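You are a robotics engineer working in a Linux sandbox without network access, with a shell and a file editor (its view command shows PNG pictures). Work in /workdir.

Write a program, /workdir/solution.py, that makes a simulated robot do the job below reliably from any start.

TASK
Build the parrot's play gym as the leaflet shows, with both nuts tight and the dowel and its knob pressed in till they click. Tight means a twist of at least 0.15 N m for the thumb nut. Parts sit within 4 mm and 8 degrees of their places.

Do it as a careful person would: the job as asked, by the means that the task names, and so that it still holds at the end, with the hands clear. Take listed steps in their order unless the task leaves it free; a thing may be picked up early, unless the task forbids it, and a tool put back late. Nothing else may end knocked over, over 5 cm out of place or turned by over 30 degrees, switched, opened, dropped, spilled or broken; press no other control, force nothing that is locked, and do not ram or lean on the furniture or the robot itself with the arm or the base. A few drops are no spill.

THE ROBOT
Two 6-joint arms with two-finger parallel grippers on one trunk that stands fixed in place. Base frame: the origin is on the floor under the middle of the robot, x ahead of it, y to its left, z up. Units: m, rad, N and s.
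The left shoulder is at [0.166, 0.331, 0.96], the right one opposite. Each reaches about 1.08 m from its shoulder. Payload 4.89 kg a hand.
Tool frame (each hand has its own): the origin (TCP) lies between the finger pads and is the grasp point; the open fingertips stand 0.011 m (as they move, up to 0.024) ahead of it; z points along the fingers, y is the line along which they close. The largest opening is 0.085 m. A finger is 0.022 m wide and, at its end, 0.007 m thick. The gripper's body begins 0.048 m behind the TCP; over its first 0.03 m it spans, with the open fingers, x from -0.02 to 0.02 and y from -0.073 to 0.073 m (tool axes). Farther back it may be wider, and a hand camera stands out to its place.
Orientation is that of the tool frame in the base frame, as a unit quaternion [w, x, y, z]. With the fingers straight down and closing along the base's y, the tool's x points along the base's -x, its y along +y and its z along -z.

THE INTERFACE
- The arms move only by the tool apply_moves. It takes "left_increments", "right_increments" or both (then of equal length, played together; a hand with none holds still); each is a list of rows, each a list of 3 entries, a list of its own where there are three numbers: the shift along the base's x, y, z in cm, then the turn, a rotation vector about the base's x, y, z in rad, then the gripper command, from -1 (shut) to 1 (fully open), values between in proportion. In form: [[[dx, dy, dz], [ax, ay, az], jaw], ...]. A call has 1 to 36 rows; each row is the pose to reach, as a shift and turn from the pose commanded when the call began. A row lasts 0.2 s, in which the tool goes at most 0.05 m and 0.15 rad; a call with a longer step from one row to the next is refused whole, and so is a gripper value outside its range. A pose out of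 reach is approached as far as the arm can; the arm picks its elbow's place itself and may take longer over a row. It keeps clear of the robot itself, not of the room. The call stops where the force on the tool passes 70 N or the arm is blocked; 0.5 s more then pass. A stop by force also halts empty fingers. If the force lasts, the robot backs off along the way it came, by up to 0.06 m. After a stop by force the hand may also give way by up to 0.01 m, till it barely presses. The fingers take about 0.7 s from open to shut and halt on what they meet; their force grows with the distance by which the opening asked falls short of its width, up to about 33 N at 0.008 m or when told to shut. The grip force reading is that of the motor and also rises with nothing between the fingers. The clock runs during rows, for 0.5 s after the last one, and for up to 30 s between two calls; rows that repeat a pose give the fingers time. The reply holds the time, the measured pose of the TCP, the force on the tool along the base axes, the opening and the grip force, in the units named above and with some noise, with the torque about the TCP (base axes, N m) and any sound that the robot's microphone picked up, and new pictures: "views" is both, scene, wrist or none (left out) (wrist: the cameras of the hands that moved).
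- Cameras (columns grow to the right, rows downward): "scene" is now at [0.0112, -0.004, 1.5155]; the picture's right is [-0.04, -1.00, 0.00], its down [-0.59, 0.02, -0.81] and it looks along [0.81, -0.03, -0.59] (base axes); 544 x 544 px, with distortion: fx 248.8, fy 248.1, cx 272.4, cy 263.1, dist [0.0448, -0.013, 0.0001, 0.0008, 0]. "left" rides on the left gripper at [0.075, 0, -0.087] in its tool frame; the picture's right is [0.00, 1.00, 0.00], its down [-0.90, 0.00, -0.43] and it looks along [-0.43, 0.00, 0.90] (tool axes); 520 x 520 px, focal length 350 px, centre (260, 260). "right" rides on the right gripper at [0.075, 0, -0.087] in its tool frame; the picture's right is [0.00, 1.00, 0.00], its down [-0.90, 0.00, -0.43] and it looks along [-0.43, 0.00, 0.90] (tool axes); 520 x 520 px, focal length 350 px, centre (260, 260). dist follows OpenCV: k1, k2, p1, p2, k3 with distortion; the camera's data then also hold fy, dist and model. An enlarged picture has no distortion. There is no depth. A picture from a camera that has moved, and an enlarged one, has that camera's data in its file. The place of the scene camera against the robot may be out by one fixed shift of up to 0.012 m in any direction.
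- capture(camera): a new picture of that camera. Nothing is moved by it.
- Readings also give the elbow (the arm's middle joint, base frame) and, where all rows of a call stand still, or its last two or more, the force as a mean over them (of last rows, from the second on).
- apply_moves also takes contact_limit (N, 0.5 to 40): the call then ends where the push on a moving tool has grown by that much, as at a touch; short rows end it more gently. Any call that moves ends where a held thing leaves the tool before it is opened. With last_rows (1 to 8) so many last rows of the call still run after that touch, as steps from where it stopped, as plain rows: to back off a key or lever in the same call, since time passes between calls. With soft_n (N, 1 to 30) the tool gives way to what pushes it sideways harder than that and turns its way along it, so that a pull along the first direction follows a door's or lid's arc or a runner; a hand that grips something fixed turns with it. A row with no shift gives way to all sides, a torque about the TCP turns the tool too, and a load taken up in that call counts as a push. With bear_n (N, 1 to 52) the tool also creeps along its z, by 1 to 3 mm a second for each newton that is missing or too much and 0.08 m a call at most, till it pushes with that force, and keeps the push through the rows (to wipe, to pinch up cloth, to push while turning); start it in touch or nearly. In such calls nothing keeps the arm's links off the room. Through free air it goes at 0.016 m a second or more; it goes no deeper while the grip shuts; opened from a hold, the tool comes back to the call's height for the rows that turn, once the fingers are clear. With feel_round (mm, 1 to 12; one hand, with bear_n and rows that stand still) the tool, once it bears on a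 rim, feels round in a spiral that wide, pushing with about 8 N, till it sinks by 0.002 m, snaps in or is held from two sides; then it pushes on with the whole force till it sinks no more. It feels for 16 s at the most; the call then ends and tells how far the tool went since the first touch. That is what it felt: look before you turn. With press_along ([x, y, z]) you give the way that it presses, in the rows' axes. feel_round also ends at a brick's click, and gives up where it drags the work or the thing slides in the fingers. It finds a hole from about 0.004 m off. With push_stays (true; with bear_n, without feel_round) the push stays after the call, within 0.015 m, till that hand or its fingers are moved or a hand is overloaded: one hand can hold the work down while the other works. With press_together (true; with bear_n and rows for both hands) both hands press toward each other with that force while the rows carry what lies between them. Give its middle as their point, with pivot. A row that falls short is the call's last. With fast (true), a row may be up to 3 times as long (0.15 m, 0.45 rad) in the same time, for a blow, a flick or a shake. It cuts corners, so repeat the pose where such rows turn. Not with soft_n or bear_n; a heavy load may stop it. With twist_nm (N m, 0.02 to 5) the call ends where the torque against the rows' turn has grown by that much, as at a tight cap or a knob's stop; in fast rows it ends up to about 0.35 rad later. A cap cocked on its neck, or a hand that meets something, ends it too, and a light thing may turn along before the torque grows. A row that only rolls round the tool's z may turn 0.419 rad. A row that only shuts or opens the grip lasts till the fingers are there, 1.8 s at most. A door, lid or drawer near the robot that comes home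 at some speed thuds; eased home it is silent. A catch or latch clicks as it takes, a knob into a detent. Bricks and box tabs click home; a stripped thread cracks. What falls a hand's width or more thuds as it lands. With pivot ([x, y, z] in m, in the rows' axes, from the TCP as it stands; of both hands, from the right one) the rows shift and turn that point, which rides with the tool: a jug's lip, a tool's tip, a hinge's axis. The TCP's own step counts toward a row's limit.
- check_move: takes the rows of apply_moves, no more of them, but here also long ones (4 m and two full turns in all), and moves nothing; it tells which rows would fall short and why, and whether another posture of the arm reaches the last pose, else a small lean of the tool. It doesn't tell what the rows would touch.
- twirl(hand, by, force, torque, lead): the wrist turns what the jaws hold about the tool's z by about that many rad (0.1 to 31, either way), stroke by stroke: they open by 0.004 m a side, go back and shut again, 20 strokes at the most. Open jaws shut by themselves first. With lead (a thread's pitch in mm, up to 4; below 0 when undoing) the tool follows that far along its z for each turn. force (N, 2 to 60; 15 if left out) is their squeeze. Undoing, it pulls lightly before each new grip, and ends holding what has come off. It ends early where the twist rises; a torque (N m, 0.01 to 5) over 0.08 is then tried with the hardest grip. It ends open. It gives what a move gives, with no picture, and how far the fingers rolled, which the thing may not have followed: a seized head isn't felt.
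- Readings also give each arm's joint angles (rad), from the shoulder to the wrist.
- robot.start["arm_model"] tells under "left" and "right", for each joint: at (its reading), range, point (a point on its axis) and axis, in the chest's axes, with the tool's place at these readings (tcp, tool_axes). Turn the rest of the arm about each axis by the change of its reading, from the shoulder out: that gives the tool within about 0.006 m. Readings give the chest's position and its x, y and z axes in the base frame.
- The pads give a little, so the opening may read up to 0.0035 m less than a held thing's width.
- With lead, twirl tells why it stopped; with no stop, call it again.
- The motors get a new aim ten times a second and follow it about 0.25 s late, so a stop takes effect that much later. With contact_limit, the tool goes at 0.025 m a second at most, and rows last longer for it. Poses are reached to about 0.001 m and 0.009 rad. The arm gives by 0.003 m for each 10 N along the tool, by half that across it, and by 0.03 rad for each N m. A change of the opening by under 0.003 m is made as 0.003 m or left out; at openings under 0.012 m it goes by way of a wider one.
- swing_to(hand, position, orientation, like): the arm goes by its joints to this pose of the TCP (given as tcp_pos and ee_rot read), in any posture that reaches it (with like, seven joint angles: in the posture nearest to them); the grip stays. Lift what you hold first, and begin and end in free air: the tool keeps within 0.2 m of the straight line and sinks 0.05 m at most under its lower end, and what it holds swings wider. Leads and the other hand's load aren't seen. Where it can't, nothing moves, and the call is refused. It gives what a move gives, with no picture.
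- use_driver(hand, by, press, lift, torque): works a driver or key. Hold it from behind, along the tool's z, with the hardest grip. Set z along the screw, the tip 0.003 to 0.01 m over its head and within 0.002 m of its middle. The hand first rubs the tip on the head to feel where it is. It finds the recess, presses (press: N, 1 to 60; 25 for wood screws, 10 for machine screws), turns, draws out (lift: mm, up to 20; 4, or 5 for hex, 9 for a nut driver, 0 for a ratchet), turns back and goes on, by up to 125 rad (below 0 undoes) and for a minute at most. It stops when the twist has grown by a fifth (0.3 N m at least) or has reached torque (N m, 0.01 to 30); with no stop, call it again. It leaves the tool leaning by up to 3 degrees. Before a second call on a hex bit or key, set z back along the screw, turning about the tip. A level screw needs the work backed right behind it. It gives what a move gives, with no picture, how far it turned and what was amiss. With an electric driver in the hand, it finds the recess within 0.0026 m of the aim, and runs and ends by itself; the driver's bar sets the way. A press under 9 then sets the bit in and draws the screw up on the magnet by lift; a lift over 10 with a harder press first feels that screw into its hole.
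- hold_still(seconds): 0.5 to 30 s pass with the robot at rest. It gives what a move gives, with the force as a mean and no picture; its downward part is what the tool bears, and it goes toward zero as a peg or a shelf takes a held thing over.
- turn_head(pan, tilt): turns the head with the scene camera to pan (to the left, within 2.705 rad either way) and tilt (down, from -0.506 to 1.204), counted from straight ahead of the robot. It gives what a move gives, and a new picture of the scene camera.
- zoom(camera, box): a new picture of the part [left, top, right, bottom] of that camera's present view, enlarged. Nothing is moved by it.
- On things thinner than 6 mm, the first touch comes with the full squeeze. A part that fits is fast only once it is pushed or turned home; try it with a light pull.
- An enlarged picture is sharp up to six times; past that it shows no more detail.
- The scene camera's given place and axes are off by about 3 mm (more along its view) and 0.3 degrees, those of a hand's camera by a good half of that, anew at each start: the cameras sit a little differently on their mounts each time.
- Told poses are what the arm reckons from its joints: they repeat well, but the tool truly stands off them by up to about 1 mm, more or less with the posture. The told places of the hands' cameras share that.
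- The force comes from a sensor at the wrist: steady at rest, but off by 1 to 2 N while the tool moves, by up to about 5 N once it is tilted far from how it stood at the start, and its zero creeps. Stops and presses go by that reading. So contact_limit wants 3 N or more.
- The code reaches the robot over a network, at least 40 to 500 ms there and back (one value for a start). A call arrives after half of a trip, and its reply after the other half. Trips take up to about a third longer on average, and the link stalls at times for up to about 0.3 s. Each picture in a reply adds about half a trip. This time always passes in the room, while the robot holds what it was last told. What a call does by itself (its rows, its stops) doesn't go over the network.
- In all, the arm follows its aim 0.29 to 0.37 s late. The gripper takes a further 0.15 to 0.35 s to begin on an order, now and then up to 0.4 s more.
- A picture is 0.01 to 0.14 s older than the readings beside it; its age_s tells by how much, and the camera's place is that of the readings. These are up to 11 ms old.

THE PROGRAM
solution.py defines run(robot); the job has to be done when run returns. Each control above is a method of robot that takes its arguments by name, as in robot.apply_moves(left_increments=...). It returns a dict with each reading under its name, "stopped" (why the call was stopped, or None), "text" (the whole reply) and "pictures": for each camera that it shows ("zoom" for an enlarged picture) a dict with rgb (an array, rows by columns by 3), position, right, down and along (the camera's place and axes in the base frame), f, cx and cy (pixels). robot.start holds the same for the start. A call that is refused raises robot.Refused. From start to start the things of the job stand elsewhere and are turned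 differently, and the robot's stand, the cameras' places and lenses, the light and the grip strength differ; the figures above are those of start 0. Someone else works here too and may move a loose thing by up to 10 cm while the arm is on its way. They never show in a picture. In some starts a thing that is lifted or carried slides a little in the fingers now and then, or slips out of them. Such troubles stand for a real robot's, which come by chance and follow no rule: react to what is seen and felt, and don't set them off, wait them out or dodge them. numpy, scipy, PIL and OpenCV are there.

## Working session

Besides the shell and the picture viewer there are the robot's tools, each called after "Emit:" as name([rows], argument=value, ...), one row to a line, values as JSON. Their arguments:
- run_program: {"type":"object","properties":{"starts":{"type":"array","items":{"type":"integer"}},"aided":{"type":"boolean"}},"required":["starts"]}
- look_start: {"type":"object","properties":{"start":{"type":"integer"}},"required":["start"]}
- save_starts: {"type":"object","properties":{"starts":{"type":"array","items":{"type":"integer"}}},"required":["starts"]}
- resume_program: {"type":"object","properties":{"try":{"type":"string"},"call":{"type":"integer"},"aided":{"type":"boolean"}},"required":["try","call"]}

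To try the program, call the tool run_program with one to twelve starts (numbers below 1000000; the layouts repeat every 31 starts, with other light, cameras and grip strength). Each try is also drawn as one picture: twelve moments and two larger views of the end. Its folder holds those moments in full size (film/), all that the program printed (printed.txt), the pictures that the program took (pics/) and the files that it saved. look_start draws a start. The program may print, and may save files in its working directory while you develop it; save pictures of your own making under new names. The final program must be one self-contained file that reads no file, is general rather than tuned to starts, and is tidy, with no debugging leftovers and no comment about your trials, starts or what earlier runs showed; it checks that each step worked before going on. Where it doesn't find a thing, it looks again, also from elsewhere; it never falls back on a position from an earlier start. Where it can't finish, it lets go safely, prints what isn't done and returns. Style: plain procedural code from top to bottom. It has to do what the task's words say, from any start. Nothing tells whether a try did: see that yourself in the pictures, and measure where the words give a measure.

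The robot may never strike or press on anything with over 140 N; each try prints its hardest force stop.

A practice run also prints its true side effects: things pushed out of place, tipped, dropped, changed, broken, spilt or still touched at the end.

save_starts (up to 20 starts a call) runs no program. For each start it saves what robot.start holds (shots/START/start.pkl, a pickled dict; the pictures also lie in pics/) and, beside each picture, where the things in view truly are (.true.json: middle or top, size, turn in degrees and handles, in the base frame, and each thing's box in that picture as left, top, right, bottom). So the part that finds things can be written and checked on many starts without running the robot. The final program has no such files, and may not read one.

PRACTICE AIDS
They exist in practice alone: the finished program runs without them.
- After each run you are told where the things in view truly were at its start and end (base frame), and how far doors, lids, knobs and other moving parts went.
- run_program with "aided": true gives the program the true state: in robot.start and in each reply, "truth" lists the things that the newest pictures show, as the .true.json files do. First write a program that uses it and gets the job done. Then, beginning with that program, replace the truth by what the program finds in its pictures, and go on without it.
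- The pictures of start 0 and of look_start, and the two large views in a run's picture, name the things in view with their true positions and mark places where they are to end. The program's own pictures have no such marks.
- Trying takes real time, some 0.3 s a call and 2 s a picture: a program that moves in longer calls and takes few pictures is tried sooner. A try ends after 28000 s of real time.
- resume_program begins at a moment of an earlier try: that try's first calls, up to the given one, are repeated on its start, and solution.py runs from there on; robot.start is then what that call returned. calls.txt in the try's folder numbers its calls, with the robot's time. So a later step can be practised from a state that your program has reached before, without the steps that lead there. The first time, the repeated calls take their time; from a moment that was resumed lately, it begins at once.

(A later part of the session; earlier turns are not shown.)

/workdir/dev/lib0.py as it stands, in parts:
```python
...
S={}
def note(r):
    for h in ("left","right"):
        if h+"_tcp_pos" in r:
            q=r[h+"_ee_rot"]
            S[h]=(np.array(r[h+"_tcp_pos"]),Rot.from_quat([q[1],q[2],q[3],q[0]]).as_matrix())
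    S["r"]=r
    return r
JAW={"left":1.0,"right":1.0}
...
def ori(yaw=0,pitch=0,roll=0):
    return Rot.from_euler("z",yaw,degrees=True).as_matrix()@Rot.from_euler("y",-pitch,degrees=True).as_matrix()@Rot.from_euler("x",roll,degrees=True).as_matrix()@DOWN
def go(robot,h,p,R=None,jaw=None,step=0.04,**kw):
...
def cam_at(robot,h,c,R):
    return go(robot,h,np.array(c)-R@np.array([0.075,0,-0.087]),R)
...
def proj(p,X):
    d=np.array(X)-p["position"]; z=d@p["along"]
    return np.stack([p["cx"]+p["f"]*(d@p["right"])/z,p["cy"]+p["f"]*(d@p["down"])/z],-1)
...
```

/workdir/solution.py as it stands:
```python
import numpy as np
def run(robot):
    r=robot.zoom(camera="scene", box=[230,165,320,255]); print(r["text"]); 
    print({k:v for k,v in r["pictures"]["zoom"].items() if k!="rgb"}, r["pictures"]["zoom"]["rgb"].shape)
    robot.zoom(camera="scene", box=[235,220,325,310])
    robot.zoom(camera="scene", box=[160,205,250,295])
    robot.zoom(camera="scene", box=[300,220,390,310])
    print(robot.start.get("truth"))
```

```bash
cd /workdir; cat dev/lib0.py > solution.py; cat >> solution.py <<'EOF'
def run(robot):
    note(robot.start)
    h="left"
    go(robot,h,S[h][0]*[1,1,0]+[0,0,1.1])
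    cam_at(robot,h,[0.83,0.11,1.07],ori(0,40))
    p=robot.capture(camera=h)["pictures"][h]
    o=np.array([1.211,0.326,1.0]); ex=np.array([1.229,-0.097,1.0])-o; ey=np.array([1.041,0.316,0.74])-o
    for (a,b) in [(0.3,0.25),(0.5,0.25),(0.7,0.25),(0.9,0.25),(0.12,0.55),(0.32,0.55),(0.5,0.55),(0.7,0.55),(0.9,0.55),(0.12,0.83),(0.4,0.83),(0.8,0.83)]:
        u,v=proj(p,o+a*ex+b*ey)
        w=65 if b<0.8 else 85
        robot.zoom(camera=h,box=[int(max(0,u-w)),int(max(0,v-w)),int(min(520,u+w)),int(min(520,v+w))])
    print(S["r"]["text"])
EOF
```

```text
(no output)
```

Emit:
run_program(starts=[1])

```text
start 1: the program ran to its end; ended at 7 s after 15 calls; force stops 0; side effects: none; picture: runs/004_start1/film.png
truly, at the start (base frame, m): play gym base middle [0.847, 0.06, 0.752], turned -89.0 degrees; perch post middle [0.847, 0.433, 0.841], turned -89.0 degrees; perch post middle [0.922, 0.434, 0.841], turned -89.0 degrees; long perch middle [0.694, 0.045, 0.749], turned -84.0 degrees; ladder side middle [0.883, 0.378, 0.814], turned -89.0 degrees; ladder side middle [0.884, 0.324, 0.814], turned -89.0 degrees; red rung middle [0.717, 0.32, 0.749], turned 82.0 degrees; yellow rung middle [1.001, 0.221, 0.749], turned -78.0 degrees; green rung middle [0.855, 0.504, 0.749], turned 3.0 degrees; blue rung middle [0.677, 0.494, 0.749], turned 96.0 degrees; blue chew block middle [0.796, -0.262, 0.749], turned 8.0 degrees; orange chew wheel middle [0.647, -0.276, 0.748], turned 28.0 degrees; purple chew block middle [0.77, -0.358, 0.749], turned 63.0 degrees; yellow chew wheel middle [0.939, -0.337, 0.748], turned -140.0 degrees; red chew block middle [1.035, -0.285, 0.749], turned -12.0 degrees; feed cup middle [0.818, -0.195, 0.758], turned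 157.0 degrees
truly, at the end (base frame, m): play gym base middle [0.847, 0.06, 0.752], turned -89.0 degrees; long perch middle [0.694, 0.045, 0.749], turned -84.0 degrees; ladder side middle [0.884, 0.324, 0.814], turned -89.0 degrees; red rung middle [0.717, 0.32, 0.749], turned 82.0 degrees; yellow rung middle [1.001, 0.221, 0.749], turned -78.0 degrees; blue chew block middle [0.796, -0.262, 0.749], turned 8.0 degrees; orange chew wheel middle [0.647, -0.276, 0.748], turned 28.0 degrees; purple chew block middle [0.77, -0.358, 0.749], turned 63.0 degrees; yellow chew wheel middle [0.939, -0.337, 0.748], turned -140.0 degrees; red chew block middle [1.035, -0.285, 0.749], turned -12.0 degrees; feed cup middle [0.818, -0.195, 0.758], turned 157.0 degrees; feed cup middle [0.728, -0.256, 0.758], turned 85.0 degrees; thumb nut middle [0.631, -0.022, 0.748], turned -168.0 degrees; thumb nut middle [0.693, -0.14, 0.748], turned 95.0 degrees; toy dowel middle [0.885, 0.282, 0.813], turned -89.0 degrees; green end knob middle [0.899, -0.419, 0.753], turned 52.0 degrees
time_s: 4.0
left_tcp_pos: [0.9433, 0.1094, 1.0517]
left_ee_rot: [0.341, -0.001, 0.94, -0.002]
left_wrist_force: [0.5, 0.8, 0.6]
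left_wrist_torque: [-0.06, 0.09, -0.11]
left_opening: 0.0851
left_grip_force: 0.0
left_joint angles: [0.232, 0.84, 0.0, 0.909, 2.431, 1.716, 0.183]
left_elbow: [0.366, 0.3401, 1.2441]
right_tcp_pos: [0.6395, -0.2704, 1.0482]
right_ee_rot: [0.0, 0.001, 1.0, 0.0]
right_wrist_force: [0.1, -0.2, 0.3]
right_wrist_torque: [0.04, 0.01, -0.01]
right_opening: 0.0851
right_grip_force: 0.0
right_joint angles: [0.028, 0.237, 0.0, 1.546, 1.784, 1.571, 0.028]
right_elbow: [0.16, -0.41, 1.3728]
left joints allow a turn about the tool's z of: [3.142, -2.793]
chest position: [-0.0, 0.0, 0.9601]
chest axes: [[1.0, -0.0001, 0.0], [0.0001, 1.0, 0.0], [0.0, 0.0, 1.0]]
head pan, tilt: [0.106, 0.759]
```

```bash
cd /workdir; cat > dev/mont.py <<'EOF'
import sys, cv2, numpy as np, glob
# mont.py out cols scale [r] files...
out=sys.argv[1]; cols=int(sys.argv[2]); size=int(sys.argv[3]); fs=sys.argv[4:]
rot=False
if fs[0]=='r': rot=True; fs=fs[1:]
ims=[]
for f in fs:
    im=cv2.imread(f)
    if rot: im=im[::-1,::-1].copy()
    s=size/max(im.shape[:2])
    im=cv2.resize(im,None,fx=s,fy=s,interpolation=cv2.INTER_AREA if s<1 else cv2.INTER_CUBIC)
    c=np.zeros((size,size,3),np.uint8); c[:im.shape[0],:im.shape[1]]=im[:size,:size]
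    cv2.putText(c,f.split('/')[-1][:-4],(3,14),0,0.45,(0,0,255),1)
    ims.append(c)
while len(ims)%cols: ims.append(np.zeros_like(ims[0]))
cv2.imwrite(out,np.vstack([np.hstack(ims[i:i+cols]) for i in range(0,len(ims),cols)]))
EOF
ls runs/004_start1/pics; python3 dev/mont.py dev/a.png 3 520 r $(ls runs/004_start1/pics/*zoom.png | head -6); python3 dev/mont.py dev/b.png 3 520 r $(ls runs/004_start1/pics/*zoom.png | tail -6)
```

```text
000_left.json
000_left.png
000_right.json
000_right.png
000_scene.json
000_scene.png
003_left.json
003_left.png
004_zoom.json
004_zoom.png
005_zoom.json
005_zoom.png
006_zoom.json
006_zoom.png
007_zoom.json
007_zoom.png
009_zoom.json
009_zoom.png
010_zoom.json
010_zoom.png
011_zoom.json
011_zoom.png
012_zoom.json
012_zoom.png
013_zoom.json
013_zoom.png
014_zoom.json
014_zoom.png
015_zoom.json
015_zoom.png
016_zoom.json
016_zoom.png
```

View /workdir/dev/a.png

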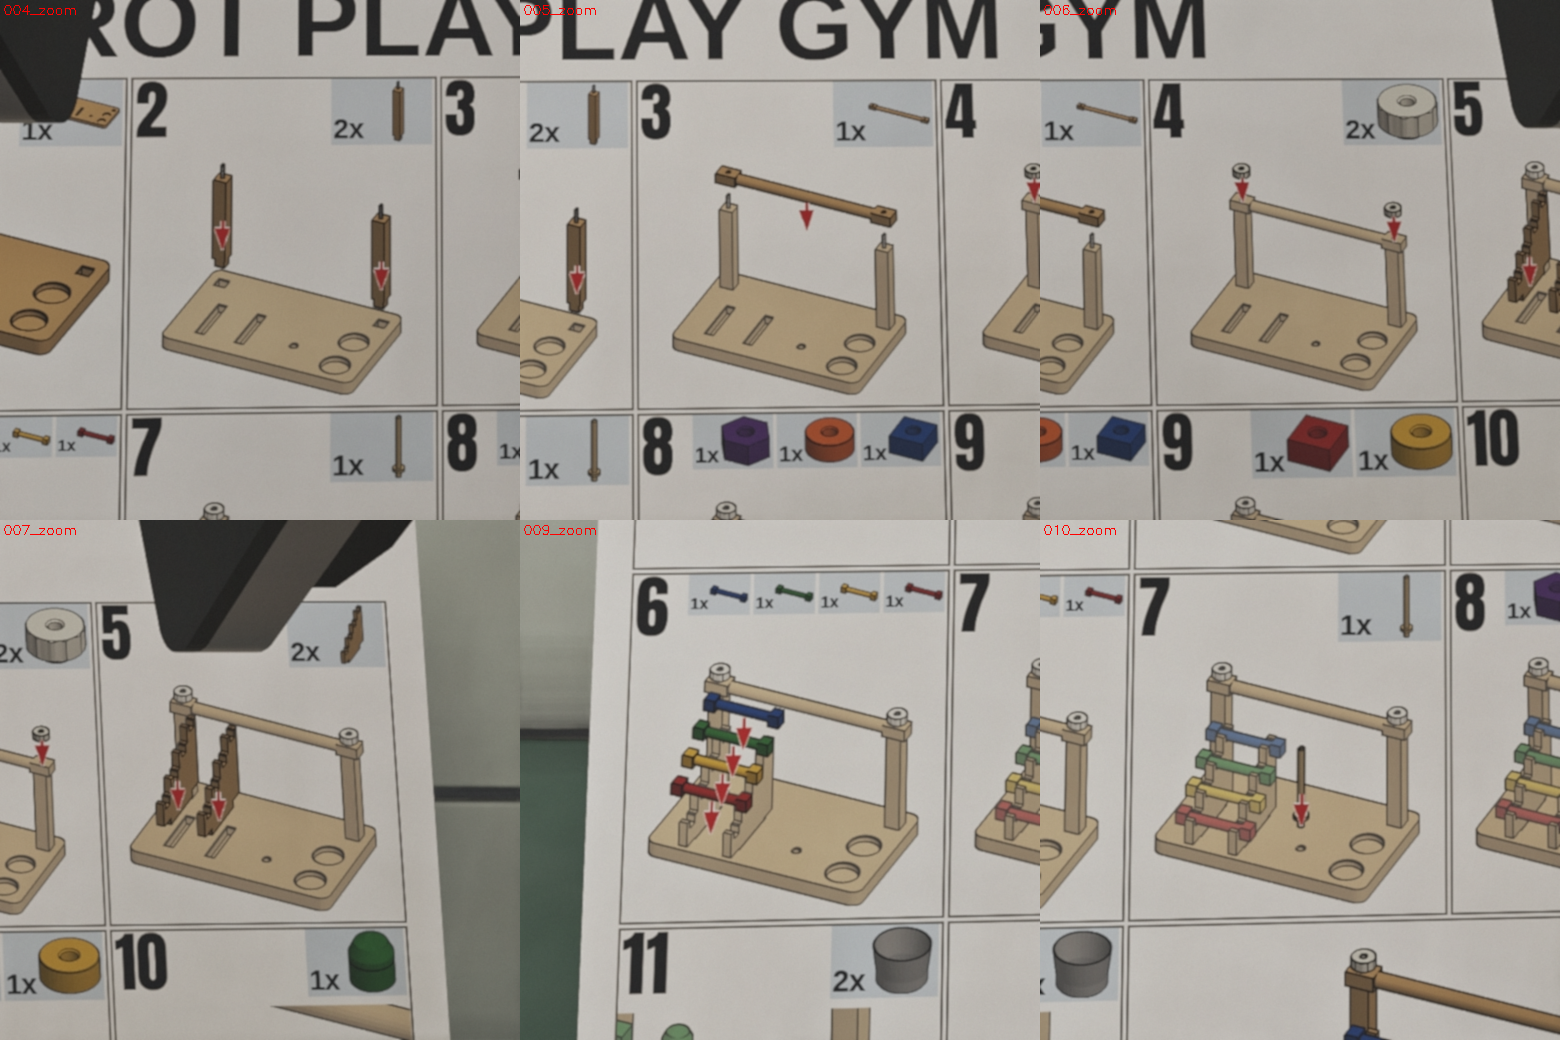

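View /workdir/dev/b.png

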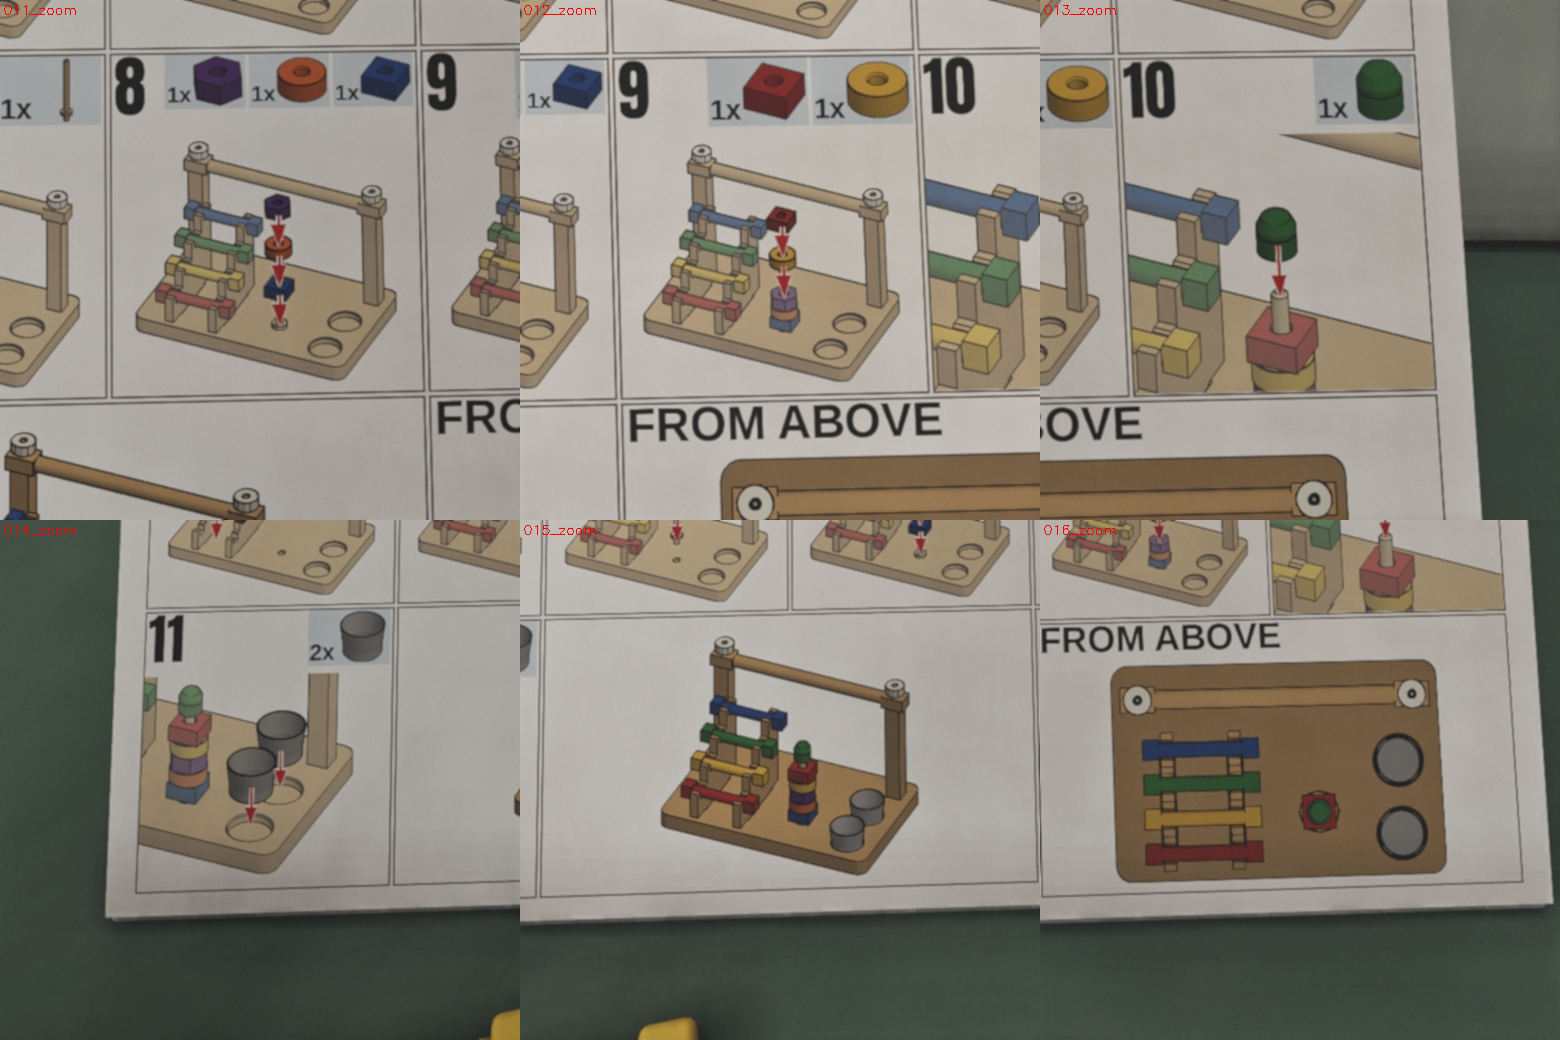

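```bash
cd /workdir; cat dev/lib0.py > solution.py; cat >> solution.py <<'EOF'
def run(robot):
    note(robot.start)
    for h,s in (("left",1),("right",-1)):
        go(robot,h,S[h][0]*[1,1,0]+[0,0,1.12])
        go(robot,h,[0.45,0.62*s,1.15],ori(0,0))
    p=robot.turn_head(pan=0.0,tilt=0.72)["pictures"]["scene"]
    for X,w in (([1.13,0.05,0.87],0.26),([0.82,0.42,0.76],0.27),([0.82,0.02,0.76],0.27),([0.82,-0.38,0.76],0.27)):
        u,v=proj(p,X); w=w*p["f"]/((np.array(X)-p["position"])@p["along"])
        robot.zoom(camera="scene",box=[int(u-w),int(v-w),int(u+w),int(v+w)])
EOF
```

```text
(no output)
```

Emit:
run_program(starts=[0,2,3,4,5,6,7,8,9,10])

```text
start 0: the program ran to its end; ended at 11 s after 9 calls; force stops 0; side effects: none; picture: runs/005_start0/film.png
truly, at the start (base frame, m): play gym base middle [0.889, 0.073, 0.752], turned -90.0 degrees; perch post middle [0.86, 0.479, 0.841], turned -94.0 degrees; perch post middle [0.934, 0.474, 0.841], turned -94.0 degrees; long perch middle [0.67, 0.01, 0.749], turned -84.0 degrees; ladder side middle [0.891, 0.421, 0.814], turned -94.0 degrees; ladder side middle [0.887, 0.367, 0.814], turned -94.0 degrees; red rung middle [0.671, 0.272, 0.749], turned -95.0 degrees; yellow rung middle [0.738, 0.44, 0.749], turned -31.0 degrees; green rung middle [0.765, 0.314, 0.749], turned -103.0 degrees; blue rung middle [1.026, 0.389, 0.749], turned -122.0 degrees; blue chew block middle [0.764, -0.171, 0.749], turned 35.0 degrees; orange chew wheel middle [0.96, -0.388, 0.748], turned -40.0 degrees; purple chew block middle [0.873, -0.13, 0.749], turned -68.0 degrees; yellow chew wheel middle [0.692, -0.246, 0.748], turned -127.0 degrees; red chew block middle [0.694, -0.418, 0.749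], turned -127.0 degrees; feed cup middle [0.845, -0.255, 0.758], turned 152.0 degrees
truly, at the end (base frame, m): play gym base middle [0.889, 0.073, 0.752], turned -90.0 degrees; perch post middle [0.86, 0.479, 0.841], turned -94.0 degrees; perch post middle [0.934, 0.474, 0.841], turned -94.0 degrees; long perch middle [0.67, 0.01, 0.749], turned -84.0 degrees; ladder side middle [0.891, 0.421, 0.814], turned -94.0 degrees; ladder side middle [0.887, 0.367, 0.814], turned -94.0 degrees; red rung middle [0.671, 0.272, 0.749], turned -95.0 degrees; yellow rung middle [0.738, 0.44, 0.749], turned -31.0 degrees; green rung middle [0.765, 0.314, 0.749], turned -103.0 degrees; blue rung middle [1.026, 0.389, 0.749], turned -122.0 degrees; blue chew block middle [0.764, -0.171, 0.749], turned 35.0 degrees; orange chew wheel middle [0.96, -0.388, 0.748], turned -40.0 degrees; purple chew block middle [0.873, -0.13, 0.749], turned -68.0 degrees; yellow chew wheel middle [0.692, -0.246, 0.748], turned -127.0 degrees; red chew block middle [0.694, -0.418, 0.749], turned -127.0 degrees; feed cup middle [0.845, -0.255, 0.758], turned 152.0 degrees

start 2: the program ran to its end; ended at 15 s after 9 calls; force stops 0; side effects: none; picture: runs/005_start2/film.png
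truly, at the start (base frame, m): play gym base middle [0.878, -0.036, 0.752], turned -97.0 degrees; perch post middle [0.911, 0.339, 0.841], turned -98.0 degrees; perch post middle [0.985, 0.328, 0.841], turned -98.0 degrees; long perch middle [0.658, -0.034, 0.749], turned -97.0 degrees; ladder side middle [0.938, 0.279, 0.814], turned -98.0 degrees; ladder side middle [0.93, 0.225, 0.814], turned -98.0 degrees; red rung middle [0.676, 0.149, 0.749], turned -6.0 degrees; yellow rung middle [0.771, 0.385, 0.749], turned -176.0 degrees; green rung middle [0.72, 0.211, 0.749], turned -19.0 degrees; blue rung middle [0.713, 0.267, 0.749], turned 179.0 degrees; blue chew block middle [0.836, -0.405, 0.749], turned -176.0 degrees; orange chew wheel middle [0.813, -0.306, 0.748], turned -88.0 degrees; purple chew block middle [0.662, -0.437, 0.749], turned 13.0 degrees; yellow chew wheel middle [0.701, -0.246, 0.748], turned 147.0 degrees; red chew block middle [0.652, -0.31, 0.749], turned -40.0 degrees; feed cup middle [0.952, -0.275, 0.758], turned 119.0 degrees
truly, at the end (base frame, m): play gym base middle [0.878, -0.036, 0.752], turned -97.0 degrees; perch post middle [0.911, 0.339, 0.841], turned -98.0 degrees; perch post middle [0.985, 0.328, 0.841], turned -98.0 degrees; long perch middle [0.658, -0.034, 0.749], turned -97.0 degrees; ladder side middle [0.938, 0.279, 0.814], turned -98.0 degrees; ladder side middle [0.93, 0.225, 0.814], turned -98.0 degrees; red rung middle [0.676, 0.149, 0.749], turned -6.0 degrees; yellow rung middle [0.771, 0.385, 0.749], turned -176.0 degrees; green rung middle [0.72, 0.211, 0.749], turned -19.0 degrees; blue rung middle [0.713, 0.267, 0.749], turned 179.0 degrees; blue chew block middle [0.836, -0.405, 0.749], turned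 -176.0 degrees; orange chew wheel middle [0.813, -0.306, 0.748], turned -88.0 degrees; purple chew block middle [0.662, -0.437, 0.749], turned 13.0 degrees; yellow chew wheel middle [0.701, -0.246, 0.748], turned 147.0 degrees; red chew block middle [0.652, -0.31, 0.749], turned -40.0 degrees; feed cup middle [0.952, -0.275, 0.758], turned 119.0 degrees

start 3: the program ran to its end; ended at 12 s after 9 calls; force stops 0; side effects: none; picture: runs/005_start3/film.png
truly, at the start (base frame, m): play gym base middle [0.884, 0.118, 0.752], turned -94.0 degrees; perch post middle [0.865, 0.478, 0.841], turned -90.0 degrees; perch post middle [0.94, 0.478, 0.841], turned -90.0 degrees; long perch middle [0.734, 0.125, 0.749], turned -88.0 degrees; ladder side middle [0.9, 0.422, 0.814], turned -90.0 degrees; ladder side middle [0.9, 0.368, 0.814], turned -90.0 degrees; red rung middle [0.794, 0.422, 0.749], turned -89.0 degrees; yellow rung middle [0.651, 0.249, 0.749], turned -78.0 degrees; green rung middle [0.709, 0.496, 0.749], turned 94.0 degrees; blue rung middle [0.972, 0.577, 0.749], turned -175.0 degrees; blue chew block middle [0.692, -0.274, 0.749], turned 67.0 degrees; orange chew wheel middle [0.794, -0.254, 0.748], turned 154.0 degrees; purple chew block middle [0.913, -0.359, 0.749], turned 151.0 degrees; yellow chew wheel middle [0.657, -0.148, 0.748], turned -100.0 degrees; red chew block middle [0.64, 0.028, 0.749], turned 63.0 degrees; feed cup middle [0.816, -0.159, 0.758], turned 34.0 degrees
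truly, at the end (base frame, m): play gym base middle [0.884, 0.118, 0.752], turned -94.0 degrees; perch post middle [0.865, 0.478, 0.841], turned -90.0 degrees; perch post middle [0.94, 0.478, 0.841], turned -90.0 degrees; long perch middle [0.734, 0.125, 0.749], turned -88.0 degrees; ladder side middle [0.9, 0.422, 0.814], turned -90.0 degrees; ladder side middle [0.9, 0.368, 0.814], turned -90.0 degrees; red rung middle [0.794, 0.422, 0.749], turned -89.0 degrees; yellow rung middle [0.651, 0.249, 0.749], turned -78.0 degrees; green rung middle [0.709, 0.496, 0.749], turned 94.0 degrees; blue rung middle [0.972, 0.577, 0.749], turned -175.0 degrees; blue chew block middle [0.692, -0.274, 0.749], turned 67.0 degrees; orange chew wheel middle [0.794, -0.254, 0.748], turned 154.0 degrees; purple chew block middle [0.913, -0.359, 0.749], turned 151.0 degrees; yellow chew wheel middle [0.657, -0.148, 0.748], turned -100.0 degrees; red chew block middle [0.64, 0.028, 0.749], turned 63.0 degrees; feed cup middle [0.816, -0.159, 0.758], turned 34.0 degrees

start 4: the program ran to its end; ended at 12 s after 9 calls; force stops 0; side effects: none; picture: runs/005_start4/film.png
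truly, at the start (base frame, m): play gym base middle [0.861, 0.086, 0.752], turned -81.0 degrees; perch post middle [0.861, 0.464, 0.841], turned -100.0 degrees; perch post middle [0.935, 0.451, 0.841], turned -100.0 degrees; long perch middle [0.692, 0.164, 0.749], turned -89.0 degrees; ladder side middle [0.886, 0.403, 0.814], turned -100.0 degrees; ladder side middle [0.877, 0.349, 0.814], turned -100.0 degrees; red rung middle [0.645, 0.376, 0.749], turned -96.0 degrees; yellow rung middle [0.745, 0.383, 0.749], turned -81.0 degrees; green rung middle [0.719, 0.491, 0.749], turned 6.0 degrees; blue rung middle [0.744, 0.581, 0.749], turned 165.0 degrees; blue chew block middle [0.846, -0.129, 0.749], turned 1.0 degrees; orange chew wheel middle [0.648, -0.305, 0.748], turned 78.0 degrees; purple chew block middle [0.764, -0.402, 0.749], turned -16.0 degrees; yellow chew wheel middle [0.662, -0.123, 0.748], turned -123.0 degrees; red chew block middle [1.089, -0.324, 0.749], turned -42.0 degrees; feed cup middle [1.063, -0.133, 0.758], turned 20.0 degrees
truly, at the end (base frame, m): play gym base middle [0.861, 0.086, 0.752], turned -81.0 degrees; perch post middle [0.861, 0.464, 0.841], turned -100.0 degrees; perch post middle [0.935, 0.451, 0.841], turned -100.0 degrees; long perch middle [0.692, 0.164, 0.749], turned -89.0 degrees; ladder side middle [0.886, 0.403, 0.814], turned -100.0 degrees; ladder side middle [0.877, 0.349, 0.814], turned -100.0 degrees; red rung middle [0.645, 0.376, 0.749], turned -96.0 degrees; yellow rung middle [0.745, 0.383, 0.749], turned -81.0 degrees; green rung middle [0.719, 0.491, 0.749], turned 6.0 degrees; blue rung middle [0.744, 0.581, 0.749], turned 165.0 degrees; blue chew block middle [0.846, -0.129, 0.749], turned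 1.0 degrees; orange chew wheel middle [0.648, -0.305, 0.748], turned 78.0 degrees; purple chew block middle [0.764, -0.402, 0.749], turned -16.0 degrees; yellow chew wheel middle [0.662, -0.123, 0.748], turned -123.0 degrees; red chew block middle [1.089, -0.324, 0.749], turned -42.0 degrees; feed cup middle [1.063, -0.133, 0.758], turned 20.0 degrees

start 5: the program ran to its end; ended at 12 s after 9 calls; force stops 0; side effects: none; picture: runs/005_start5/film.png
truly, at the start (base frame, m): play gym base middle [0.823, -0.026, 0.752], turned -90.0 degrees; perch post middle [0.914, 0.343, 0.841], turned -102.0 degrees; perch post middle [0.987, 0.326, 0.841], turned -102.0 degrees; long perch middle [0.686, -0.059, 0.749], turned -91.0 degrees; ladder side middle [0.936, 0.28, 0.814], turned -102.0 degrees; ladder side middle [0.924, 0.228, 0.814], turned -102.0 degrees; red rung middle [0.67, 0.415, 0.749], turned 12.0 degrees; yellow rung middle [0.628, 0.065, 0.749], turned -96.0 degrees; green rung middle [0.639, 0.263, 0.749], turned -81.0 degrees; blue rung middle [0.761, 0.33, 0.749], turned -7.0 degrees; blue chew block middle [0.791, -0.487, 0.749], turned 91.0 degrees; orange chew wheel middle [0.76, -0.36, 0.748], turned -138.0 degrees; purple chew block middle [0.732, -0.497, 0.749], turned 117.0 degrees; yellow chew wheel middle [0.734, -0.575, 0.748], turned 152.0 degrees; red chew block middle [0.956, -0.367, 0.749], turned 28.0 degrees; feed cup middle [0.87, -0.244, 0.758], turned 7.0 degrees
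truly, at the end (base frame, m): play gym base middle [0.823, -0.026, 0.752], turned -90.0 degrees; perch post middle [0.914, 0.343, 0.841], turned -102.0 degrees; perch post middle [0.987, 0.326, 0.841], turned -102.0 degrees; long perch middle [0.686, -0.059, 0.749], turned -91.0 degrees; ladder side middle [0.936, 0.28, 0.814], turned -102.0 degrees; ladder side middle [0.924, 0.228, 0.814], turned -102.0 degrees; red rung middle [0.67, 0.415, 0.749], turned 12.0 degrees; yellow rung middle [0.628, 0.065, 0.749], turned -96.0 degrees; green rung middle [0.639, 0.263, 0.749], turned -81.0 degrees; blue rung middle [0.761, 0.33, 0.749], turned -7.0 degrees; blue chew block middle [0.791, -0.487, 0.749], turned 91.0 degrees; orange chew wheel middle [0.76, -0.36, 0.748], turned -138.0 degrees; purple chew block middle [0.732, -0.497, 0.749], turned 117.0 degrees; yellow chew wheel middle [0.734, -0.575, 0.748], turned 152.0 degrees; red chew block middle [0.956, -0.367, 0.749], turned 28.0 degrees; feed cup middle [0.87, -0.244, 0.758], turned 7.0 degrees

start 6: the program ran to its end; ended at 14 s after 9 calls; force stops 0; side effects: none; picture: runs/005_start6/film.png
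truly, at the start (base frame, m): play gym base middle [0.849, 0.026, 0.752], turned -91.0 degrees; perch post middle [0.839, 0.418, 0.841], turned -85.0 degrees; perch post middle [0.914, 0.425, 0.841], turned -85.0 degrees; long perch middle [0.664, 0.057, 0.749], turned -93.0 degrees; ladder side middle [0.878, 0.365, 0.814], turned -85.0 degrees; ladder side middle [0.883, 0.312, 0.814], turned -85.0 degrees; red rung middle [0.65, 0.301, 0.749], turned -79.0 degrees; yellow rung middle [0.799, 0.524, 0.749], turned -4.0 degrees; green rung middle [0.737, 0.364, 0.749], turned 130.0 degrees; blue rung middle [0.693, 0.457, 0.749], turned 3.0 degrees; blue chew block middle [0.88, -0.326, 0.749], turned -104.0 degrees; orange chew wheel middle [0.81, -0.231, 0.748], turned -12.0 degrees; purple chew block middle [0.702, -0.3, 0.749], turned 104.0 degrees; yellow chew wheel middle [0.654, -0.205, 0.748], turned -2.0 degrees; red chew block middle [0.679, -0.137, 0.749], turned -58.0 degrees; feed cup middle [1.009, -0.093, 0.758], turned -134.0 degrees
truly, at the end (base frame, m): play gym base middle [0.849, 0.026, 0.752], turned -91.0 degrees; perch post middle [0.839, 0.418, 0.841], turned -85.0 degrees; perch post middle [0.914, 0.425, 0.841], turned -85.0 degrees; long perch middle [0.664, 0.057, 0.749], turned -93.0 degrees; ladder side middle [0.878, 0.365, 0.814], turned -85.0 degrees; ladder side middle [0.883, 0.312, 0.814], turned -85.0 degrees; red rung middle [0.65, 0.301, 0.749], turned -79.0 degrees; yellow rung middle [0.799, 0.524, 0.749], turned -4.0 degrees; green rung middle [0.737, 0.364, 0.749], turned 130.0 degrees; blue rung middle [0.693, 0.457, 0.749], turned 3.0 degrees; blue chew block middle [0.88, -0.326, 0.749], turned -104.0 degrees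; orange chew wheel middle [0.81, -0.231, 0.748], turned -12.0 degrees; purple chew block middle [0.702, -0.3, 0.749], turned 104.0 degrees; yellow chew wheel middle [0.654, -0.205, 0.748], turned -2.0 degrees; red chew block middle [0.679, -0.137, 0.749], turned -58.0 degrees; feed cup middle [1.009, -0.093, 0.758], turned -134.0 degrees

start 7: the program ran to its end; ended at 11 s after 9 calls; force stops 0; side effects: none; picture: runs/005_start7/film.png
truly, at the start (base frame, m): play gym base middle [0.883, 0.07, 0.752], turned -93.0 degrees; perch post middle [0.864, 0.478, 0.841], turned -99.0 degrees; perch post middle [0.938, 0.466, 0.841], turned -99.0 degrees; long perch middle [0.73, 0.061, 0.749], turned -90.0 degrees; ladder side middle [0.89, 0.417, 0.814], turned -99.0 degrees; ladder side middle [0.882, 0.364, 0.814], turned -99.0 degrees; red rung middle [0.643, 0.224, 0.749], turned 115.0 degrees; yellow rung middle [0.724, 0.302, 0.749], turned -91.0 degrees; green rung middle [0.768, 0.358, 0.749], turned -91.0 degrees; blue rung middle [0.705, 0.503, 0.749], turned 35.0 degrees; blue chew block middle [0.759, -0.365, 0.749], turned -10.0 degrees; orange chew wheel middle [0.78, -0.163, 0.748], turned -129.0 degrees; purple chew block middle [0.9, -0.167, 0.749], turned -141.0 degrees; yellow chew wheel middle [1.029, -0.312, 0.748], turned 146.0 degrees; red chew block middle [0.878, -0.322, 0.749], turned -80.0 degrees; feed cup middle [0.917, -0.258, 0.758], turned 89.0 degrees
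truly, at the end (base frame, m): play gym base middle [0.883, 0.07, 0.752], turned -93.0 degrees; perch post middle [0.864, 0.478, 0.841], turned -99.0 degrees; perch post middle [0.938, 0.466, 0.841], turned -99.0 degrees; long perch middle [0.73, 0.061, 0.749], turned -90.0 degrees; ladder side middle [0.89, 0.417, 0.814], turned -99.0 degrees; ladder side middle [0.882, 0.364, 0.814], turned -99.0 degrees; red rung middle [0.643, 0.224, 0.749], turned 115.0 degrees; yellow rung middle [0.724, 0.302, 0.749], turned -91.0 degrees; green rung middle [0.768, 0.358, 0.749], turned -91.0 degrees; blue rung middle [0.705, 0.503, 0.749], turned 35.0 degrees; blue chew block middle [0.759, -0.365, 0.749], turned -10.0 degrees; orange chew wheel middle [0.78, -0.163, 0.748], turned -129.0 degrees; purple chew block middle [0.9, -0.167, 0.749], turned -141.0 degrees; yellow chew wheel middle [1.029, -0.312, 0.748], turned 146.0 degrees; red chew block middle [0.878, -0.322, 0.749], turned -80.0 degrees; feed cup middle [0.917, -0.258, 0.758], turned 89.0 degrees

start 8: the program ran to its end; ended at 11 s after 9 calls; force stops 0; side effects: none; picture: runs/005_start8/film.png
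truly, at the start (base frame, m): play gym base middle [0.874, 0.046, 0.752], turned -88.0 degrees; perch post middle [0.88, 0.448, 0.841], turned -91.0 degrees; perch post middle [0.955, 0.446, 0.841], turned -91.0 degrees; long perch middle [0.717, 0.121, 0.749], turned -89.0 degrees; ladder side middle [0.914, 0.391, 0.814], turned -91.0 degrees; ladder side middle [0.912, 0.337, 0.814], turned -91.0 degrees; red rung middle [0.755, 0.524, 0.749], turned 50.0 degrees; yellow rung middle [0.773, 0.368, 0.749], turned 128.0 degrees; green rung middle [1.041, 0.324, 0.749], turned -64.0 degrees; blue rung middle [0.673, 0.433, 0.749], turned 96.0 degrees; blue chew block middle [1.035, -0.13, 0.749], turned 123.0 degrees; orange chew wheel middle [0.666, -0.217, 0.748], turned -18.0 degrees; purple chew block middle [0.656, -0.145, 0.749], turned -73.0 degrees; yellow chew wheel middle [0.745, -0.232, 0.748], turned 66.0 degrees; red chew block middle [1.029, -0.196, 0.749], turned 137.0 degrees; feed cup middle [0.852, -0.211, 0.758], turned 106.0 degrees
truly, at the end (base frame, m): play gym base middle [0.874, 0.046, 0.752], turned -88.0 degrees; perch post middle [0.88, 0.448, 0.841], turned -91.0 degrees; perch post middle [0.955, 0.446, 0.841], turned -91.0 degrees; long perch middle [0.717, 0.121, 0.749], turned -89.0 degrees; ladder side middle [0.914, 0.391, 0.814], turned -91.0 degrees; ladder side middle [0.912, 0.337, 0.814], turned -91.0 degrees; red rung middle [0.755, 0.524, 0.749], turned 50.0 degrees; yellow rung middle [0.773, 0.368, 0.749], turned 128.0 degrees; green rung middle [1.041, 0.324, 0.749], turned -64.0 degrees; blue rung middle [0.673, 0.433, 0.749], turned 96.0 degrees; blue chew block middle [1.035, -0.13, 0.749], turned 123.0 degrees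; orange chew wheel middle [0.666, -0.217, 0.748], turned -18.0 degrees; purple chew block middle [0.656, -0.145, 0.749], turned -73.0 degrees; yellow chew wheel middle [0.745, -0.232, 0.748], turned 66.0 degrees; red chew block middle [1.029, -0.196, 0.749], turned 137.0 degrees; feed cup middle [0.852, -0.211, 0.758], turned 106.0 degrees

start 9: the program ran to its end; ended at 12 s after 9 calls; force stops 0; side effects: none; picture: runs/005_start9/film.png
truly, at the start (base frame, m): play gym base middle [0.904, 0.083, 0.752], turned -89.0 degrees; perch post middle [0.869, 0.503, 0.841], turned -92.0 degrees; perch post middle [0.944, 0.5, 0.841], turned -92.0 degrees; long perch middle [0.717, 0.104, 0.749], turned -91.0 degrees; ladder side middle [0.901, 0.446, 0.814], turned -92.0 degrees; ladder side middle [0.899, 0.392, 0.814], turned -92.0 degrees; red rung middle [0.7, 0.321, 0.749], turned -11.0 degrees; yellow rung middle [0.674, 0.439, 0.749], turned 150.0 degrees; green rung middle [0.763, 0.413, 0.749], turned -80.0 degrees; blue rung middle [0.71, 0.596, 0.749], turned 125.0 degrees; blue chew block middle [0.637, 0.103, 0.749], turned 164.0 degrees; orange chew wheel middle [0.805, -0.237, 0.748], turned 91.0 degrees; purple chew block middle [0.762, -0.313, 0.749], turned -133.0 degrees; yellow chew wheel middle [0.979, -0.162, 0.748], turned -151.0 degrees; red chew block middle [0.658, -0.024, 0.749], turned -141.0 degrees; feed cup middle [1.074, -0.173, 0.758], turned -14.0 degrees
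truly, at the end (base frame, m): play gym base middle [0.904, 0.083, 0.752], turned -89.0 degrees; perch post middle [0.869, 0.503, 0.841], turned -92.0 degrees; perch post middle [0.944, 0.5, 0.841], turned -92.0 degrees; long perch middle [0.717, 0.104, 0.749], turned -91.0 degrees; ladder side middle [0.901, 0.446, 0.814], turned -92.0 degrees; ladder side middle [0.899, 0.392, 0.814], turned -92.0 degrees; red rung middle [0.7, 0.321, 0.749], turned -11.0 degrees; yellow rung middle [0.674, 0.439, 0.749], turned 150.0 degrees; green rung middle [0.763, 0.413, 0.749], turned -80.0 degrees; blue rung middle [0.71, 0.596, 0.749], turned 125.0 degrees; blue chew block middle [0.637, 0.103, 0.749], turned 164.0 degrees; orange chew wheel middle [0.805, -0.237, 0.748], turned 91.0 degrees; purple chew block middle [0.762, -0.313, 0.749], turned -133.0 degrees; yellow chew wheel middle [0.979, -0.162, 0.748], turned -151.0 degrees; red chew block middle [0.658, -0.024, 0.749], turned -141.0 degrees; feed cup middle [1.074, -0.173, 0.758], turned -14.0 degrees

start 10: the program ran to its end; ended at 13 s after 9 calls; force stops 0; side effects: none; picture: runs/005_start10/film.png
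truly, at the start (base frame, m): play gym base middle [0.836, 0.065, 0.752], turned -92.0 degrees; perch post middle [0.918, 0.43, 0.841], turned -97.0 degrees; perch post middle [0.992, 0.42, 0.841], turned -97.0 degrees; long perch middle [0.696, -0.031, 0.749], turned -91.0 degrees; ladder side middle [0.946, 0.37, 0.814], turned -97.0 degrees; ladder side middle [0.939, 0.316, 0.814], turned -97.0 degrees; red rung middle [0.682, 0.232, 0.749], turned -67.0 degrees; yellow rung middle [0.715, 0.483, 0.749], turned 1.0 degrees; green rung middle [0.933, 0.54, 0.749], turned -172.0 degrees; blue rung middle [0.729, 0.358, 0.749], turned -51.0 degrees; blue chew block middle [0.785, -0.422, 0.749], turned 145.0 degrees; orange chew wheel middle [0.752, -0.141, 0.748], turned 3.0 degrees; purple chew block middle [0.698, -0.415, 0.749], turned 4.0 degrees; yellow chew wheel middle [1.077, -0.221, 0.748], turned -130.0 degrees; red chew block middle [0.843, -0.334, 0.749], turned 71.0 degrees; feed cup middle [1.02, -0.37, 0.758], turned -145.0 degrees
truly, at the end (base frame, m): play gym base middle [0.836, 0.065, 0.752], turned -92.0 degrees; perch post middle [0.918, 0.43, 0.841], turned -97.0 degrees; perch post middle [0.992, 0.42, 0.841], turned -97.0 degrees; long perch middle [0.696, -0.031, 0.749], turned -91.0 degrees; ladder side middle [0.946, 0.37, 0.814], turned -97.0 degrees; ladder side middle [0.939, 0.316, 0.814], turned -97.0 degrees; red rung middle [0.682, 0.232, 0.749], turned -67.0 degrees; yellow rung middle [0.715, 0.483, 0.749], turned 1.0 degrees; green rung middle [0.933, 0.54, 0.749], turned -172.0 degrees; blue rung middle [0.729, 0.358, 0.749], turned -51.0 degrees; blue chew block middle [0.785, -0.422, 0.749], turned 145.0 degrees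; orange chew wheel middle [0.752, -0.141, 0.748], turned 3.0 degrees; purple chew block middle [0.698, -0.415, 0.749], turned 4.0 degrees; yellow chew wheel middle [1.077, -0.221, 0.748], turned -130.0 degrees; red chew block middle [0.843, -0.334, 0.749], turned 71.0 degrees; feed cup middle [1.02, -0.37, 0.758], turned -145.0 degrees
```

```bash
cd /workdir; ls runs/005_start0/pics | tr '\n' ' '; cat > dev/m2.py <<'EOF'
import sys; sys.path.insert(0,'dev')
from lib0 import *
import glob
ims=[]
for s in [0,2,3,4,5,6,7,8,9,10]:
    f=sorted(glob.glob(f'runs/005_start{s}/pics/*zoom.png'))[0]
    im=cv2.imread(f)
    g=im.min(2); m=(g>cv2.threshold(g,0,255,cv2.THRESH_OTSU)[0]).astype(np.uint8)
    ims.append(im[215:430,30:514])
cv2.imwrite('dev/a.png',np.vstack([np.hstack(ims[i:i+2]) for i in range(0,10,2)]))
EOF
python3 dev/m2.py
```

```text
000_left.json 000_left.png 000_right.json 000_right.png 000_scene.json 000_scene.png 006_scene.json 006_scene.png 007_zoom.json 007_zoom.png 008_zoom.json 008_zoom.png 009_zoom.json 009_zoom.png 010_zoom.json 010_zoom.png 
```

View /workdir/dev/a.png

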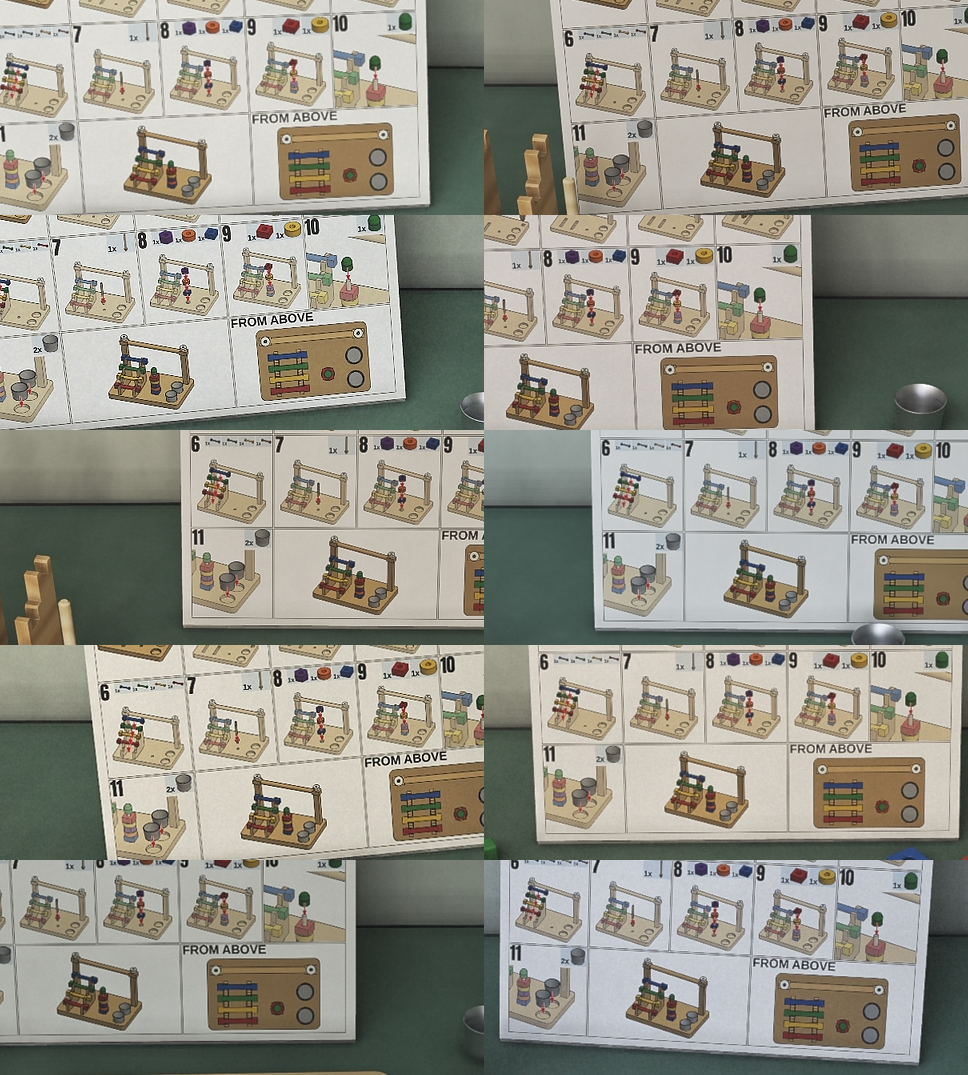

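```bash
cd /workdir; cat >> dev/lib0.py <<'EOF'
def ik(h,p,R):
    s=1 if h=="right" else -1
    W=np.array(p)-0.242*R[:,2]; d=W[:2]-[0.06,-0.42*s]
    r=np.sqrt(max(d@d-0.134**2,1e-6)); a=np.arctan2(d[1],d[0])-np.arctan2(0.134*s,r)
    u=np.array([np.cos(a),np.sin(a),0]); v=np.array([-u[1],u[0],0])
    n=np.cross(R[:,2],v); sg=np.linalg.norm(n); n/=sg
    ext=np.hypot(r-0.1*n@u,W[2]-0.96-0.1*n[2])
    q6=np.arctan2(np.cross(n,-R[:,0])@R[:,2],n@-R[:,0])
    return ext,sg,q6
def aim(robot,h,X,dist,yaw,pitch,off=0.0):
    R=ori(yaw,pitch); al=R@np.array([-0.43,0,0.903]); dn=R@np.array([-0.903,0,-0.43])
    d=al+off*dn; d/=np.linalg.norm(d)
    c=np.array(X)-dist*d; p=c-R@np.array([0.075,0,-0.087])
    print("aim",h,p.round(3),np.round(ik(h,p,R),2))
    return go(robot,h,p,R)
def shot(robot,h,X,w):
    p0,R=S[h]; c=p0+R@np.array([0.075,0,-0.087])
    p=dict(position=c,along=R@np.array([-0.43,0,0.903]),down=R@np.array([-0.903,0,-0.43]),right=R[:,1],f=350,cx=260,cy=260)
    u,v=proj(p,X); w=min(259,w*350/((np.array(X)-c)@p["along"]))
    u=np.clip(u,w,520-w); v=np.clip(v,w,520-w)
    return robot.zoom(camera=h,box=[int(u-w),int(v-w),int(u-w)+int(2*w),int(v-w)+int(2*w)])["pictures"]["zoom"]
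def grip(robot,h,w,**kw):
    JAW[h]=float(np.clip(w/0.0425-1,-1,1))
    return note(robot.apply_moves(**{h+"_increments":[[[0,0,0],[0,0,0],JAW[h]]]*2},**kw))
def show(h,tag=""):
    r=S["r"]; print(tag,h,r["time_s"],r[h+"_tcp_pos"],"F",r[h+"_wrist_force"],"T",r[h+"_wrist_torque"],"o",r[h+"_opening"],r[h+"_grip_force"],r["stopped"])
EOF
cat dev/lib0.py > solution.py; cat >> solution.py <<'EOF'
def run(robot):
    note(robot.start)
    for h,s in (("left",1),("right",-1)):
        go(robot,h,S[h][0]*[1,1,0]+[0,0,1.1])
    seen={}
    def keep(r):
        for t in r.get("truth",[]): seen[(t["name"],tuple(t["centre"]))]=t
    h="right"
    for X in ([0.70,-0.2,0.75],[0.82,-0.28,0.75],[0.95,-0.2,0.75]):
        aim(robot,h,X,0.3,0,5); keep(robot.capture(camera=h))
    go(robot,h,[0.6,-0.45,1.1],ori(0,0))
    h="left"
    aim(robot,h,[0.85,0.03,0.765],0.33,0,0,-0.1); keep(robot.capture(camera=h))
    for X,w in (([0.85,0.026,0.765],0.18),([0.83,0.11,0.765],0.07),([0.83,-0.05,0.765],0.09),([0.92,0.16,0.765],0.04)): shot(robot,h,X,w)
    go(robot,h,[0.75,0.2,1.08])
    aim(robot,h,[0.88,0.35,0.82],0.36,0,0,-0.1); keep(robot.capture(camera=h)); shot(robot,h,[0.88,0.35,0.82],0.14)
    go(robot,h,[0.6,0.5,1.1],ori(0,0))
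    h="right"
    aim(robot,h,[0.88,0.33,0.82],0.36,60,35,-0.1); keep(robot.capture(camera=h)); shot(robot,h,[0.88,0.35,0.83],0.14)
    for t in seen.values(): print(t)
    X=np.array([0.66,0.15,0.98])
    aim(robot,h,X,0.30,45,55,-0.15)
    h="left"
    for name,p,w,yawshow in (("post",[0.839,0.418,0.905],0.05,-45),("ladder",[0.9,0.314,0.835],0.04,-45+0),("dowel",[0.887,0.270,0.86],0.035,0)):
        R=ori(5,15)
        grip(robot,h,w)
        go(robot,h,[p[0],p[1],1.06],R); go(robot,h,p,R,step=0.015); show(h,name)
        shot(robot,h,p,0.06)
        grip(robot,h,0); show(h,name)
        go(robot,h,np.array(p)+[0,0,0.04],step=0.005); show(h,name)
        go(robot,h,[p[0],p[1],1.12])
        go(robot,h,X+[0,0,0.07],ori(-45 if name=="ladder" else 0,15))
        shot(robot,"right",X,0.12); shot(robot,"right",X+[0,0,0.07+0.745-p[2]+0.015],0.05)
        robot.capture(camera=h)
        go(robot,h,[p[0],p[1],1.12],R); go(robot,h,np.array(p)+[0,0,0.04],step=0.02); go(robot,h,p,contact_limit=10); show(h,name)
        grip(robot,h,w); go(robot,h,[p[0],p[1],1.06])
    print(S["r"]["text"])
EOF
```

```text
(no output)
```

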